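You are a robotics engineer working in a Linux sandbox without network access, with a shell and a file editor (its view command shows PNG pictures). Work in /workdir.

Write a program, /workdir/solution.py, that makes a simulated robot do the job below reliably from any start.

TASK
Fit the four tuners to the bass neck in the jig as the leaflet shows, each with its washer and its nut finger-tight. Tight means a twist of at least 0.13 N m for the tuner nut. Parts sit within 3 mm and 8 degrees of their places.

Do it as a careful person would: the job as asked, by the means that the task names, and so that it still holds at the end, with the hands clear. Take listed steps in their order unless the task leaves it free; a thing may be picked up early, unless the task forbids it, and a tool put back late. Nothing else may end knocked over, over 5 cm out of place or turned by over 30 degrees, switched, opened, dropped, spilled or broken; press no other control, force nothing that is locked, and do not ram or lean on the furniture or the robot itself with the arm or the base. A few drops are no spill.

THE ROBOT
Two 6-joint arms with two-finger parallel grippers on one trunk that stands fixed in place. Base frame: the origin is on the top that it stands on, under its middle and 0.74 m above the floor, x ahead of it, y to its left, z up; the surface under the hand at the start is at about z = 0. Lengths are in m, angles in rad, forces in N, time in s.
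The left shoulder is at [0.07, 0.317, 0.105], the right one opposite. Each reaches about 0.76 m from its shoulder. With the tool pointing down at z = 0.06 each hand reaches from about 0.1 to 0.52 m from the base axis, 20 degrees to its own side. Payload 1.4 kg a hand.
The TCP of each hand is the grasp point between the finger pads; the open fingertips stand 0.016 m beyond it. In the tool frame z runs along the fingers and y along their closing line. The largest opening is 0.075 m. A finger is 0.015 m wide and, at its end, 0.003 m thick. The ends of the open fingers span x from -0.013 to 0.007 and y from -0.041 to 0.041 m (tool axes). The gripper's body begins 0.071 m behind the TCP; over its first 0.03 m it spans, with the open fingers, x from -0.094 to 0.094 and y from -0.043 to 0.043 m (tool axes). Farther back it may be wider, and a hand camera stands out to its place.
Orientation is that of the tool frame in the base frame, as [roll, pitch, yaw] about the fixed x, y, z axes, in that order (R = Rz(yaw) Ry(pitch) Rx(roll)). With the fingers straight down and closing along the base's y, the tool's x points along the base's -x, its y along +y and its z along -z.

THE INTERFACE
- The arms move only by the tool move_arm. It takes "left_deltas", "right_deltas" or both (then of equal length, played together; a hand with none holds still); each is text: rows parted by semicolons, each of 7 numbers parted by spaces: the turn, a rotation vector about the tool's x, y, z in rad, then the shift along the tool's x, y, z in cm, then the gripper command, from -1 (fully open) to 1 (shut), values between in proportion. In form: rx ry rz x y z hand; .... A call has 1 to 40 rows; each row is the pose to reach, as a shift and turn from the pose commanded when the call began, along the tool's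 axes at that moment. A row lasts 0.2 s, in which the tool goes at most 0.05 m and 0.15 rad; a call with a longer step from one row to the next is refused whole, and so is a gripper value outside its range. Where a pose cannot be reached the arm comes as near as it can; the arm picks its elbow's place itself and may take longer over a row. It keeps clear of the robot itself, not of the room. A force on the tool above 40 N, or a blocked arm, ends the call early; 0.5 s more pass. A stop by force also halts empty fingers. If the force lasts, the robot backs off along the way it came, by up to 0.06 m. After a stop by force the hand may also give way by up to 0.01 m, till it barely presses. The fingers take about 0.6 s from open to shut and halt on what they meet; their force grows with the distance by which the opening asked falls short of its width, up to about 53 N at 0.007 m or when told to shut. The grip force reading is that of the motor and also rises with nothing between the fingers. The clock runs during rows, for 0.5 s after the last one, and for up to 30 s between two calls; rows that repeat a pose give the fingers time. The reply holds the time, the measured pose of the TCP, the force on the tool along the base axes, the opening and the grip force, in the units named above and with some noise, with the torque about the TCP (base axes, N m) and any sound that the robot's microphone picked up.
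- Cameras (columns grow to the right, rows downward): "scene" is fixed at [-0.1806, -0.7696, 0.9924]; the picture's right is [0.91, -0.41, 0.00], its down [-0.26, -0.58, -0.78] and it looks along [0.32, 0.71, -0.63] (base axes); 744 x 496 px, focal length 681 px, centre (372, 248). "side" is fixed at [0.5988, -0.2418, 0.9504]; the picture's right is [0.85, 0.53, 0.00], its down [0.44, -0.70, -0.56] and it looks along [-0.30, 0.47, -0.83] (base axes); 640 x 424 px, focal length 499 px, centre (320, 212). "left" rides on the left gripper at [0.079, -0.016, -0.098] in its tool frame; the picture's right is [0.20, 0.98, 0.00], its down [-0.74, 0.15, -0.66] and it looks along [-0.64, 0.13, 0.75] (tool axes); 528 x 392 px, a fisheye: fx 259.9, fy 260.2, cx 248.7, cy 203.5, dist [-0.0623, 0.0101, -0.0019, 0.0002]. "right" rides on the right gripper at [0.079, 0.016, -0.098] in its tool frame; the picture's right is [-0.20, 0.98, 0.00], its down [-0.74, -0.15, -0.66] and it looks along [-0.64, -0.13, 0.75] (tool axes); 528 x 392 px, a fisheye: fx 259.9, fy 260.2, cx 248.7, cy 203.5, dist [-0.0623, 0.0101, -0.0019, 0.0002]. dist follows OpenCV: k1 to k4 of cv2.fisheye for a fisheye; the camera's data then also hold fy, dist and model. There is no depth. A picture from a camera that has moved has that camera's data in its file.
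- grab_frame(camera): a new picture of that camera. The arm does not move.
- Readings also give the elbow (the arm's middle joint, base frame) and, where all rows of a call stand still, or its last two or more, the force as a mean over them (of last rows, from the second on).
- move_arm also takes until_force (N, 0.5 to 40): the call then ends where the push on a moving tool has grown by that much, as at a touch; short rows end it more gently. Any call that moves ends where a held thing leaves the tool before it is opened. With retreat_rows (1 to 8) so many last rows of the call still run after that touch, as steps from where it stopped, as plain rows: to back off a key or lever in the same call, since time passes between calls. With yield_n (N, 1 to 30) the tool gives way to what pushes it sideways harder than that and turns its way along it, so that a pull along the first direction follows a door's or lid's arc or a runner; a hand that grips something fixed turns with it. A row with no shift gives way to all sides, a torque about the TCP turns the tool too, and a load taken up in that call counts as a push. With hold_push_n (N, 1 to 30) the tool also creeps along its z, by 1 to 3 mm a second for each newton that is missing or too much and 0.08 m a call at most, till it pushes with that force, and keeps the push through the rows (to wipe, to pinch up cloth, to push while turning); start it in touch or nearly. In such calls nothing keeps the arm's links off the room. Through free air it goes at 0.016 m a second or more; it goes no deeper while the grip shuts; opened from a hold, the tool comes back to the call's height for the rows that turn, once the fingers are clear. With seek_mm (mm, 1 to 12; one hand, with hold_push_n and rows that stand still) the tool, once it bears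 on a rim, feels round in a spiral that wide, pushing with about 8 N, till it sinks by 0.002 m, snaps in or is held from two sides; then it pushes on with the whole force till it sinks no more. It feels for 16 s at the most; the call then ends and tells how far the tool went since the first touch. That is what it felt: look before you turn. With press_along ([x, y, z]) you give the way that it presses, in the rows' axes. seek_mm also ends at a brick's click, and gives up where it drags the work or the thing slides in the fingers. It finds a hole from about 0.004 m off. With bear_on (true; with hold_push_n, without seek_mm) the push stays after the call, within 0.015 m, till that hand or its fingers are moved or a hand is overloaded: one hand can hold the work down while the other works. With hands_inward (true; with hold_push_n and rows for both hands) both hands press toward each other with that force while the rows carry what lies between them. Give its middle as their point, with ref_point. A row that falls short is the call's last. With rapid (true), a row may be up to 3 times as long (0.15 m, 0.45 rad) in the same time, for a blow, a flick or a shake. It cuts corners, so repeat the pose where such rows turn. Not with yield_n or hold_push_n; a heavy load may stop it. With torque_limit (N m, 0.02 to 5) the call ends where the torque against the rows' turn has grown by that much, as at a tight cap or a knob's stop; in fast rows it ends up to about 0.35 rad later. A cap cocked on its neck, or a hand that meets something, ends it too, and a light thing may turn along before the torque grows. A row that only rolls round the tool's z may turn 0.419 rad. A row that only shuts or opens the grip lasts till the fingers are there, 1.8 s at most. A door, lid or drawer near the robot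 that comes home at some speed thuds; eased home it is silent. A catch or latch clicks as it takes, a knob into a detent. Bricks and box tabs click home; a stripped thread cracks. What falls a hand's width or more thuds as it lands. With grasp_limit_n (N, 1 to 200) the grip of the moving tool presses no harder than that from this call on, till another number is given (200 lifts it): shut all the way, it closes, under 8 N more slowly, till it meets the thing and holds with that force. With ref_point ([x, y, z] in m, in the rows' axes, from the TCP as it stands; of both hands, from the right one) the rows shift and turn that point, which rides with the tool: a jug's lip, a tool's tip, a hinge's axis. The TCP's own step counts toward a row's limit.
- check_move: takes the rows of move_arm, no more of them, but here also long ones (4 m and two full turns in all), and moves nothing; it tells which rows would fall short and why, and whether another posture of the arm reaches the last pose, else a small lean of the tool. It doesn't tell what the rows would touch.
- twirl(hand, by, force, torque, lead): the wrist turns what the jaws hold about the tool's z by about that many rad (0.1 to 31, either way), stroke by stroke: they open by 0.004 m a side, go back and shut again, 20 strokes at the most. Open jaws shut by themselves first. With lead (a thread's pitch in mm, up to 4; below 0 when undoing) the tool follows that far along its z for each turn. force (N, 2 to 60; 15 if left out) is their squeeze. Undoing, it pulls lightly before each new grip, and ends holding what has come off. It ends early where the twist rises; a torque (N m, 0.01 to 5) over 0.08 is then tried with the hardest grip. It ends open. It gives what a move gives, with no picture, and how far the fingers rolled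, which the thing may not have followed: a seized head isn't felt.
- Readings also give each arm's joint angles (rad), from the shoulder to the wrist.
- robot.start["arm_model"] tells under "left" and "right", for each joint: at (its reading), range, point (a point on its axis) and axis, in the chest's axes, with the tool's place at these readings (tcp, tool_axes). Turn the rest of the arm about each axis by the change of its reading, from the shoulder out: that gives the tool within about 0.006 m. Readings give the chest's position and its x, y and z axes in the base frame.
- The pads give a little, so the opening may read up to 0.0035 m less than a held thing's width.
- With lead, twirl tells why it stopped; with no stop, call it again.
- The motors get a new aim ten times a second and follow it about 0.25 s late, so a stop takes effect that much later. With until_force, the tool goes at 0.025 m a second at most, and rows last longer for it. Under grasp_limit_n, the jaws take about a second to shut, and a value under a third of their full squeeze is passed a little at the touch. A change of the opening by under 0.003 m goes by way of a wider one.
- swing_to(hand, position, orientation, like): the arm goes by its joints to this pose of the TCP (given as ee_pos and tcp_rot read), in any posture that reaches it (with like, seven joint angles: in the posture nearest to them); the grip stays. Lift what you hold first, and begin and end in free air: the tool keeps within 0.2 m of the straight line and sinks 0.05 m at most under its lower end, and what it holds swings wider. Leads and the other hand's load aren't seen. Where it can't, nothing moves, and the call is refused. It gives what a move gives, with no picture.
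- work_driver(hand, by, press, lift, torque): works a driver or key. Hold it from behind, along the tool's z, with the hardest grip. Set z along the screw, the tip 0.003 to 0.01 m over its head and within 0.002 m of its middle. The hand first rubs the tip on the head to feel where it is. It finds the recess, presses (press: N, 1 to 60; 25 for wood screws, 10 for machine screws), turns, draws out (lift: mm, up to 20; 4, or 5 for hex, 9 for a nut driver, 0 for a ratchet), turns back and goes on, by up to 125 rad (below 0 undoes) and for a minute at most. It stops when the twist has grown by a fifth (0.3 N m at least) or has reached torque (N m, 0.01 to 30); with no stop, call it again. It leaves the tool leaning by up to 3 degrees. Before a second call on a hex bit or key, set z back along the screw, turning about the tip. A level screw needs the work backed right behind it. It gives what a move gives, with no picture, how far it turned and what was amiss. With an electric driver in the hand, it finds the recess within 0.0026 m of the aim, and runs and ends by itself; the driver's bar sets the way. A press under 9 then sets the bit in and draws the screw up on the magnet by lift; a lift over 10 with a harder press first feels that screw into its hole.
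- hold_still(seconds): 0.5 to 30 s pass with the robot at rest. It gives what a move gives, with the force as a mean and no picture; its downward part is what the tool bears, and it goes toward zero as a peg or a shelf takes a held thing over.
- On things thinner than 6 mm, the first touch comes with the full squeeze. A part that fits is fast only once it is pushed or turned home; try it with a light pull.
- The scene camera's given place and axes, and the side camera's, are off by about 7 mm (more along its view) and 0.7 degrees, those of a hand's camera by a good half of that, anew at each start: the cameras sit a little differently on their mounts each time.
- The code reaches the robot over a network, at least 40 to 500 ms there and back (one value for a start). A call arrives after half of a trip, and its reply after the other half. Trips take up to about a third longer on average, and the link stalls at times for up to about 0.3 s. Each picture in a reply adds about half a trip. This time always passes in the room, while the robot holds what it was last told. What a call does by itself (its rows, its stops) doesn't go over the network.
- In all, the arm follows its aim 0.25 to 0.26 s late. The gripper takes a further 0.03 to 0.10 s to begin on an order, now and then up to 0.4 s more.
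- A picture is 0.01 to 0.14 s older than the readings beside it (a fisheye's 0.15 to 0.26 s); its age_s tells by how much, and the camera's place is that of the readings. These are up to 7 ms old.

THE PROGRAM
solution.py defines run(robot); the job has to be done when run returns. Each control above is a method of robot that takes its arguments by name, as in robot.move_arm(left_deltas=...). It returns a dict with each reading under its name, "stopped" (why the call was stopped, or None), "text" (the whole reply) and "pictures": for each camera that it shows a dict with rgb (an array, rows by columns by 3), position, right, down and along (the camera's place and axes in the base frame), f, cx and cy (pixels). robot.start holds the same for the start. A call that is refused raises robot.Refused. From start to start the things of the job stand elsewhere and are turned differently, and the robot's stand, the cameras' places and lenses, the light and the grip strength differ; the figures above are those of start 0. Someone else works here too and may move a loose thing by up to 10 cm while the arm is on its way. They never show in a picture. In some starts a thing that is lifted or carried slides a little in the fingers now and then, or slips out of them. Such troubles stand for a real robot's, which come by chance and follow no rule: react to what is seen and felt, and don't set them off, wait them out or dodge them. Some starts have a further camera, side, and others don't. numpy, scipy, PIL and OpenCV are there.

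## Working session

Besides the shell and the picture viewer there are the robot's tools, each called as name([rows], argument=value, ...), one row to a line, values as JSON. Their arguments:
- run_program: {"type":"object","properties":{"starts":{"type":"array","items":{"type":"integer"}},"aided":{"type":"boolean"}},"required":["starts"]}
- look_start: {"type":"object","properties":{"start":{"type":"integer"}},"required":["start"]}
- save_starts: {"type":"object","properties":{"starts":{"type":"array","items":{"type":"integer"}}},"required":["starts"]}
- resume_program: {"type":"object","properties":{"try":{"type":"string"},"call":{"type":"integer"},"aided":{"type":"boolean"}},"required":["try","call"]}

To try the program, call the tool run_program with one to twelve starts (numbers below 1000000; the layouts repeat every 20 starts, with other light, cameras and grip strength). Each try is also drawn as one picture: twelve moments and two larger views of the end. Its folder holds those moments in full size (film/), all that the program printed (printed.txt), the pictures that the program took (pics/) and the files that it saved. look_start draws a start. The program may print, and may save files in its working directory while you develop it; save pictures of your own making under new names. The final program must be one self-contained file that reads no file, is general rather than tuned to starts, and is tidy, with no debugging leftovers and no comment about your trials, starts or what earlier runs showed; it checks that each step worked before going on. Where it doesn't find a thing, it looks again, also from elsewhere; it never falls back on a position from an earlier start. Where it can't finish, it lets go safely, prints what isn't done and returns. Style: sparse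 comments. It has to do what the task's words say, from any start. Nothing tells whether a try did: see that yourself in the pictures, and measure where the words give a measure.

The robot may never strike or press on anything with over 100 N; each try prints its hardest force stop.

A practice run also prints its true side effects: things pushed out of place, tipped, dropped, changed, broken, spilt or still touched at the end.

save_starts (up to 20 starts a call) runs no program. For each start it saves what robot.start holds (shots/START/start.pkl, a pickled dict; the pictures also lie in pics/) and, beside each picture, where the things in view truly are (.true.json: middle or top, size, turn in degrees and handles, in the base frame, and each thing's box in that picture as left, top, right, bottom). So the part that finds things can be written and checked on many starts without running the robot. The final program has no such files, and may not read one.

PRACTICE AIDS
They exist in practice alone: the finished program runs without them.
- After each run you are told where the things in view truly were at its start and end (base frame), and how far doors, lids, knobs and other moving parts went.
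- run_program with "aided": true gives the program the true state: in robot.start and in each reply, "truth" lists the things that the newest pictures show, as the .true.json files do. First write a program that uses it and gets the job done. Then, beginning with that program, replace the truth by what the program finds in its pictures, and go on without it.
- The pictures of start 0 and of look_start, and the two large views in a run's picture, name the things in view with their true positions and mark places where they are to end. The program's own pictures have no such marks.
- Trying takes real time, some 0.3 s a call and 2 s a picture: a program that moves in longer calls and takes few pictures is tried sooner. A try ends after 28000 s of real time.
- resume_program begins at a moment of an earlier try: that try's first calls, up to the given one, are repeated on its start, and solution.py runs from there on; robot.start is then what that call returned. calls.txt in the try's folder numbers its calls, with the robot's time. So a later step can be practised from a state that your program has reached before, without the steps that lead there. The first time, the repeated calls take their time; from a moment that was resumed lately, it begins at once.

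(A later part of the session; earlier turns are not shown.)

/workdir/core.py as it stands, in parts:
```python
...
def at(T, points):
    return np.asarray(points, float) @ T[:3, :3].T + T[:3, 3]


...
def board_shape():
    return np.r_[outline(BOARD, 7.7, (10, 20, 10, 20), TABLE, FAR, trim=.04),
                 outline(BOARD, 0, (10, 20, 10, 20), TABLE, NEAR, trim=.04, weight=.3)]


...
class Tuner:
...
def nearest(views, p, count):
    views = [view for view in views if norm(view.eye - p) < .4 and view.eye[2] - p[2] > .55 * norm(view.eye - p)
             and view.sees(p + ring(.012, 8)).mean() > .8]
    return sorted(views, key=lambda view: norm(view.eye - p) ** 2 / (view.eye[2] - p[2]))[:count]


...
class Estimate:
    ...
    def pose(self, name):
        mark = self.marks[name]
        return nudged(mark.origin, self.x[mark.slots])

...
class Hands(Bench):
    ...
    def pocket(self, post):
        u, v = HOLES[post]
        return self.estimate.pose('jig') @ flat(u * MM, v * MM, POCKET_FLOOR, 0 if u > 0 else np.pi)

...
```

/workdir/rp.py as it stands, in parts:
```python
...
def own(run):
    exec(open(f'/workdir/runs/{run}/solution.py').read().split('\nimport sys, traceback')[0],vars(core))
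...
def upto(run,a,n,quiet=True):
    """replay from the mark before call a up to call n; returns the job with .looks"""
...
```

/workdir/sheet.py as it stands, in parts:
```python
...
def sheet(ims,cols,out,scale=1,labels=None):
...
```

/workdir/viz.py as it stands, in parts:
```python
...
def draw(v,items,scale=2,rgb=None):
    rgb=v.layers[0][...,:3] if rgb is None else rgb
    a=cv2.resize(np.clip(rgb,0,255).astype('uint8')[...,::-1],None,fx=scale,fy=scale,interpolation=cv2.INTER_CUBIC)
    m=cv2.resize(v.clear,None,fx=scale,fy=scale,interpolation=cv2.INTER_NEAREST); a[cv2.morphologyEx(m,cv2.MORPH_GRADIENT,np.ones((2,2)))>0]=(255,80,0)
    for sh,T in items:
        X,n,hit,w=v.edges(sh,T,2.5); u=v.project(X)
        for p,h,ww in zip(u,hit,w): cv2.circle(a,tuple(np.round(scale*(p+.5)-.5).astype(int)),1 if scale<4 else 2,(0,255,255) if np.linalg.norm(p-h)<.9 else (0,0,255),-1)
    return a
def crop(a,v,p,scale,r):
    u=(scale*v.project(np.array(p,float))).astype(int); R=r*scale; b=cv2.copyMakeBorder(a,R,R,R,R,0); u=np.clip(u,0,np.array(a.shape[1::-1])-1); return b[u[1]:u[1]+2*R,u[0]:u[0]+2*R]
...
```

```bash
cd /workdir; sed -n '1,17p' runs/017_start21/log.txt | cut -c1-200; grep " tuner [0-3] " runs/017_start2[1679]/log.txt | cut -c1-190; cat > tmp/a.py <<'E'
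import sys; sys.path.insert(0,'/workdir')
from rp import *
own('017_start21')
b=upto('017_start21',0,26); ims=[]
for v in b.looks[1:6]:
    ims.append(crop(draw(v,[(board_shape(),b.estimate.pose('board'))],2),v,b.estimate.pose('board')[:3,3],2,130))
b=upto('017_start21',590,607)
for v in nearest(b.looks,np.array([.062,-.163,0]),1): ims.append(crop(draw(v,[],2),v,np.array([.062,-.163,0]),2,130))
sheet(ims,3,'v/a.png')
E
python tmp/a.py
```

```text
[5 9] right jig [ 240. -148.] 0.82
[5 9] look right {'jig'}  [ 1.  13.5  2.2 -3.4  0.  -1. ]
[7 12] look right {'jig'}  [-10.4   2.9  -1.   -0.1   0.1  -0. ]
[9 17] look right {'jig'}  [-1.3  0.5 -0.8 -0.1  0.1 -0. ]
[11 19] look right set() {'jig'} [0. 0. 0. 0. 0. 0.]
[11 19] neck [ 460.8 -143.9] 0.66
[11 19] board [361.2  60.8] 0.54
[13 24] look right {'jig', 'board'}  [ 4.   1.4  1.8 -0.1  0.1 -0.1]
[16 32] left jig [ 252. -172.] 0.79
[16 32] look left {'jig', 'board', 'neck'}  [-3.2  0.1  0.2  3.5  1.2 -3.3]
[18 35] look left {'jig', 'board', 'neck'}  [ 5.3 -6.  -2.6  0.  -0.  -0.2]
[20 39] look left {'jig', 'board', 'neck'}  [-0.7  1.9  1.2  0.1  0.1  0. ]
[22 42] look left {'board', 'neck'}  [ 0.6  1.2 -0.3  0.1 -0.1  0. ]
[24 46] look left {'jig', 'board'}  [-0.4 -0.1 -0.1  0.1  0.  -0. ]
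[26 49] look left {'board', 'neck'}  [-0.1  0.5  0.1  0.1 -0.1 -0. ]
[27 56] MARK survey
[27 56] parts w[340  40  16] w[348  79  16] w[356 118  16] t[395 182  27] t[379 272  27] t[427 325  27] t[335 326  27] n[302 164  13] n[191  73   4]
runs/017_start21/log.txt:[320 705]  tuner 2 0.94 [-0.1  0.3 -0.2  0.   0.3  0.9] 0.94 [-0.1  0.3 -0.2  0.   0.3  0.9]
runs/017_start21/log.txt:[320 705]  tuner 3 0.81 [-0.5 -0.6 -1.5  1.7  1.3 -0.9] 0.85 [-1.2 -2.   0.8 -4.8  6.6  0.4]
runs/017_start21/log.txt:[320 705]  tuner 0 0.91 [-0.1  0.4 -0.4  0.2  0.5  0.9] 0.91 [-0.1  0.4 -0.4  0.2  0.5  0.9]
runs/017_start21/log.txt:[320 705]  tuner 1 0.69 [-0.9  0.9 -1.4  0.4  0.2 -1. ] 0.91 [-0.6  2.7  0.5  8.1  1.7 -1.9]
runs/017_start21/log.txt:[383 824]  tuner 2 0.92 [-0.3  0.4  0.1 -0.1  0.3  1. ] 0.92 [-0.3  0.4  0.1 -0.1  0.3  1. ]
runs/017_start21/log.txt:[383 824]  tuner 3 0.89 [-0.4 -0.5 -1.6  1.1  0.8 -1.1] 0.89 [-0.4 -0.5 -1.6  1.1  0.8 -1.1]
runs/017_start21/log.txt:[383 824]  tuner 0 0.9 [-0.2  0.7 -0.   0.3  0.3  0.3] 0.9 [-0.2  0.7 -0.   0.3  0.3  0.3]
runs/017_start21/log.txt:[383 824]  tuner 1 0.21 [-1.1  0.2 -0.2 -0.1  0.4 -2.1] 0.51 [-3.6 -1.5  1.6 -5.1  7.5 -1.9]
runs/017_start21/log.txt:[446 945]  tuner 2 0.9 [-0.3  0.2  0.2 -0.1  0.5  1. ] 0.9 [-0.3  0.2  0.2 -0.1  0.5  1. ]
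runs/017_start21/log.txt:[446 945]  tuner 3 0.9 [-0.4 -0.5 -1.5  1.3  1.  -0.9] 0.9 [-0.4 -0.5 -1.5  1.3  1.  -0.9]
runs/017_start21/log.txt:[446 945]  tuner 0 0.92 [-0.2  0.5 -0.1  0.   0.5  0.5] 0.92 [-0.2  0.5 -0.1  0.   0.5  0.5]
runs/017_start21/log.txt:[446 945]  tuner 1 0.6 [-0.5  0.4 -1.1 -0.2 -0.4 -2.6] 0.79 [-0.4  2.7  0.8  8.   1.1 -4. ]
runs/017_start21/log.txt:[510 1068]  tuner 2 0.91 [-0.2  0.1  0.  -0.3  0.2  0.8] 0.91 [-0.2  0.1  0.  -0.3  0.2  0.8]
runs/017_start21/log.txt:[510 1068]  tuner 3 0.87 [-0.4 -0.5 -1.5  1.2  1.  -0.9] 0.87 [-0.4 -0.5 -1.5  1.2  1.  -0.9]
runs/017_start21/log.txt:[510 1068]  tuner 0 0.92 [-0.2  0.4 -0.1 -0.1  0.4  0.3] 0.94 [-0.8  1.   1.6  3.7  1.4  0.4]
runs/017_start21/log.txt:[510 1068]  tuner 1 0.52 [-1.1  1.2 -0.9 -1.1  1.8  0. ] 0.59 [-2.   2.2  1.8  4.7  6.4  0.3]
runs/017_start26/log.txt:[186 387]  tuner 0 0.92 [-0.4 -0.4 -0.3  0.2  0.7 -0.1] 0.92 [-0.4 -0.4 -0.3  0.2  0.7 -0.1]
runs/017_start26/log.txt:[186 387]  tuner 2 0.91 [-0.2  0.2 -0.3  0.3  0.6  1. ] 0.91 [-0.2  0.2 -0.3  0.3  0.6  1. ]
runs/017_start26/log.txt:[186 387]  tuner 1 0.59 [-0.   0.3 -0.8 -0.8 -0.6 -1.2] 0.68 [-0.2  2.1  1.3  7.6  1.1 -1.8]
runs/017_start26/log.txt:[186 387]  tuner 3 0.88 [-0.5  0.1 -1.9  1.   1.4  0.2] 0.88 [-0.5  0.1 -1.9  1.   1.4  0.2]
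runs/017_start27/log.txt:[219 470]  tuner 3 0.84 [-0.9  0.4 -1.9  1.   2.1 -0.8] 0.84 [-0.9  0.4 -1.9  1.   2.1 -0.8]
runs/017_start27/log.txt:[219 470]  tuner 2 0.89 [ 0.1  0.3 -0.6 -0.1  0.6  1.3] 0.89 [ 0.1  0.3 -0.6 -0.1  0.6  1.3]
runs/017_start27/log.txt:[219 470]  tuner 0 0.91 [-0.1 -0.3 -0.8 -0.   0.6 -0.3] 0.91 [-0.1 -0.3 -0.8 -0.   0.6 -0.3]
runs/017_start27/log.txt:[219 470]  tuner 1 0.45 [-0.1  0.1 -0.6 -0.3 -0.  -1.6] 0.65 [ 0.3  3.1  1.   7.6  0.4 -4.6]
runs/017_start27/log.txt:[240 509]  tuner 3 0.72 [-0.8  0.3 -1.8  1.   2.2 -0.6] 0.72 [-0.8  0.3 -1.8  1.   2.2 -0.6]
runs/017_start27/log.txt:[240 509]  tuner 2 0.95 [ 0.2  0.2 -0.7 -0.   0.7  1.1] 0.95 [ 0.2  0.2 -0.7 -0.   0.7  1.1]
runs/017_start27/log.txt:[240 509]  tuner 0 0.91 [-0.2 -0.2 -0.7  0.2  0.6 -0.3] 0.91 [-0.2 -0.2 -0.7  0.2  0.6 -0.3]
runs/017_start27/log.txt:[240 509]  tuner 1 0.0 [ 0.2 -1.  -0.2  0.6 -0.2 -1.1] 0.34 [-2.9 -2.8  1.6 -4.5  5.2 -1.9]
runs/017_start27/log.txt:[277 573]  tuner 3 0.7 [-0.9  0.2 -1.7  1.1  2.1 -0.2] 0.7 [-0.9  0.2 -1.7  1.1  2.1 -0.2]
runs/017_start27/log.txt:[277 573]  tuner 2 0.93 [ 0.1  0.1 -0.5  0.2  0.9  1.2] 0.93 [ 0.1  0.1 -0.5  0.2  0.9  1.2]
runs/017_start27/log.txt:[277 573]  tuner 0 0.9 [-0.2 -0.4 -0.5 -0.2  0.7 -0.2] 0.9 [-0.2 -0.4 -0.5 -0.2  0.7 -0.2]
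runs/017_start27/log.txt:[277 573]  tuner 1 0.46 [-0.4  0.5 -0.6  0.2  0.1 -2.1] 0.76 [-0.   3.   0.9  7.8  0.8 -4.2]
runs/017_start27/log.txt:[299 615]  tuner 3 0.68 [-1.   0.  -1.7  1.4  2.2 -0. ] 0.68 [-1.5  0.2  1.3 -0.   7.8 -0.5]
runs/017_start27/log.txt:[299 615]  tuner 2 0.95 [ 0.1  0.2 -0.6  0.2  0.9  1.3] 0.95 [ 0.1  0.2 -0.6  0.2  0.9  1.3]
runs/017_start27/log.txt:[299 615]  tuner 0 0.93 [-0.1 -0.1 -0.7 -0.1  0.6 -0.6] 0.93 [-0.1 -0.1 -0.7 -0.1  0.6 -0.6]
runs/017_start27/log.txt:[299 615]  tuner 1 0.45 [-1.4 -1.7 -0.3  0.4  0.8  0.8] 0.61 [-2.1 -2.9  1.5 -6.2  6.9  1.3]
runs/017_start27/log.txt:[320 653]  tuner 3 0.71 [-1.   0.3 -1.7  1.   2.2 -0.4] 0.71 [-1.   0.3 -1.7  1.   2.2 -0.4]
runs/017_start27/log.txt:[320 653]  tuner 2 0.9 [ 0.1  0.2 -0.6  0.1  0.6  1.2] 0.9 [ 0.1  0.2 -0.6  0.1  0.6  1.2]
runs/017_start27/log.txt:[320 653]  tuner 0 0.9 [-0.2  0.1 -0.6  0.2  0.5 -0.6] 0.9 [-0.2  0.1 -0.6  0.2  0.5 -0.6]
runs/017_start27/log.txt:[320 653]  tuner 1 0.44 [-0.1  0.1 -0.7 -0.3 -0.1 -2.3] 0.73 [ 0.3  3.1  0.8  7.7  1.  -4.6]
```

View /workdir/v/a.png

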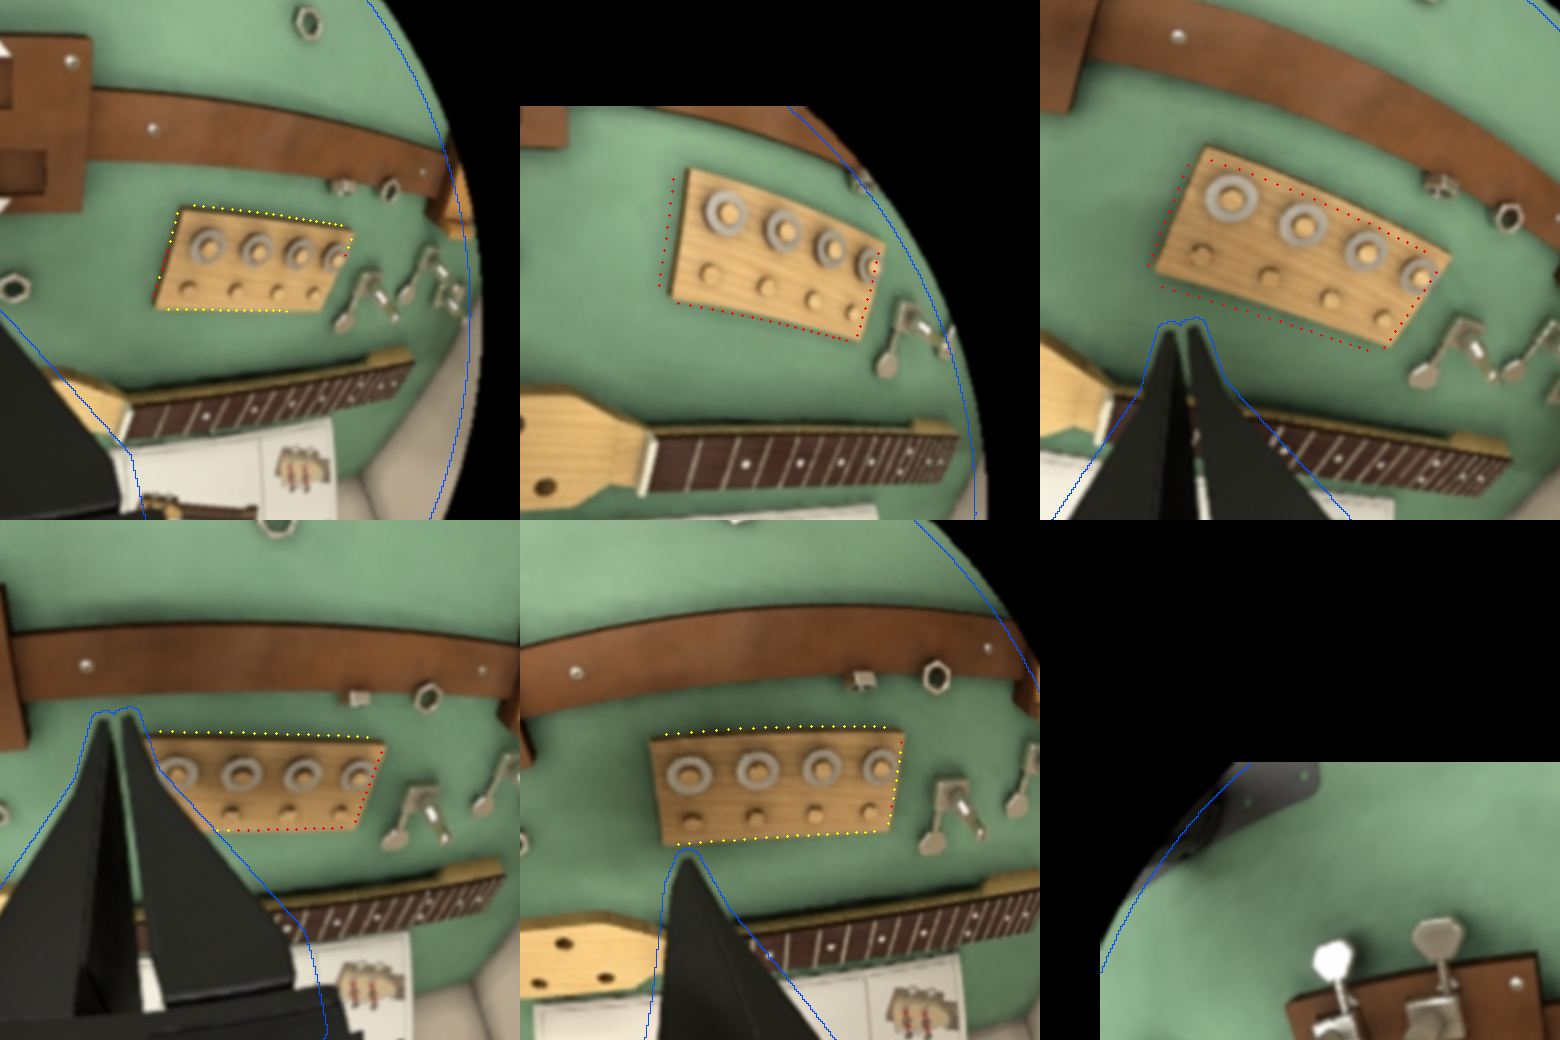

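```bash
cd /workdir; cat > tmp/a.py <<'E'
import sys; sys.path.insert(0,'/workdir')
from rp import *
own('017_start27')
ims=[]
for run,a,n in (('017_start27',215,219),('017_start26',182,186)):
    b=upto(run,a,n)
    for v in b.looks[-2:]:
        ims.append(crop(draw(v,[(Tuner.shape,b.pocket(k)) for k in range(4)],6),v,at(b.jig,(-.03,0,.025)),6,75))
sheet(ims,2,'v/a.png')
E
python tmp/a.py
```

```text
(no output)
```

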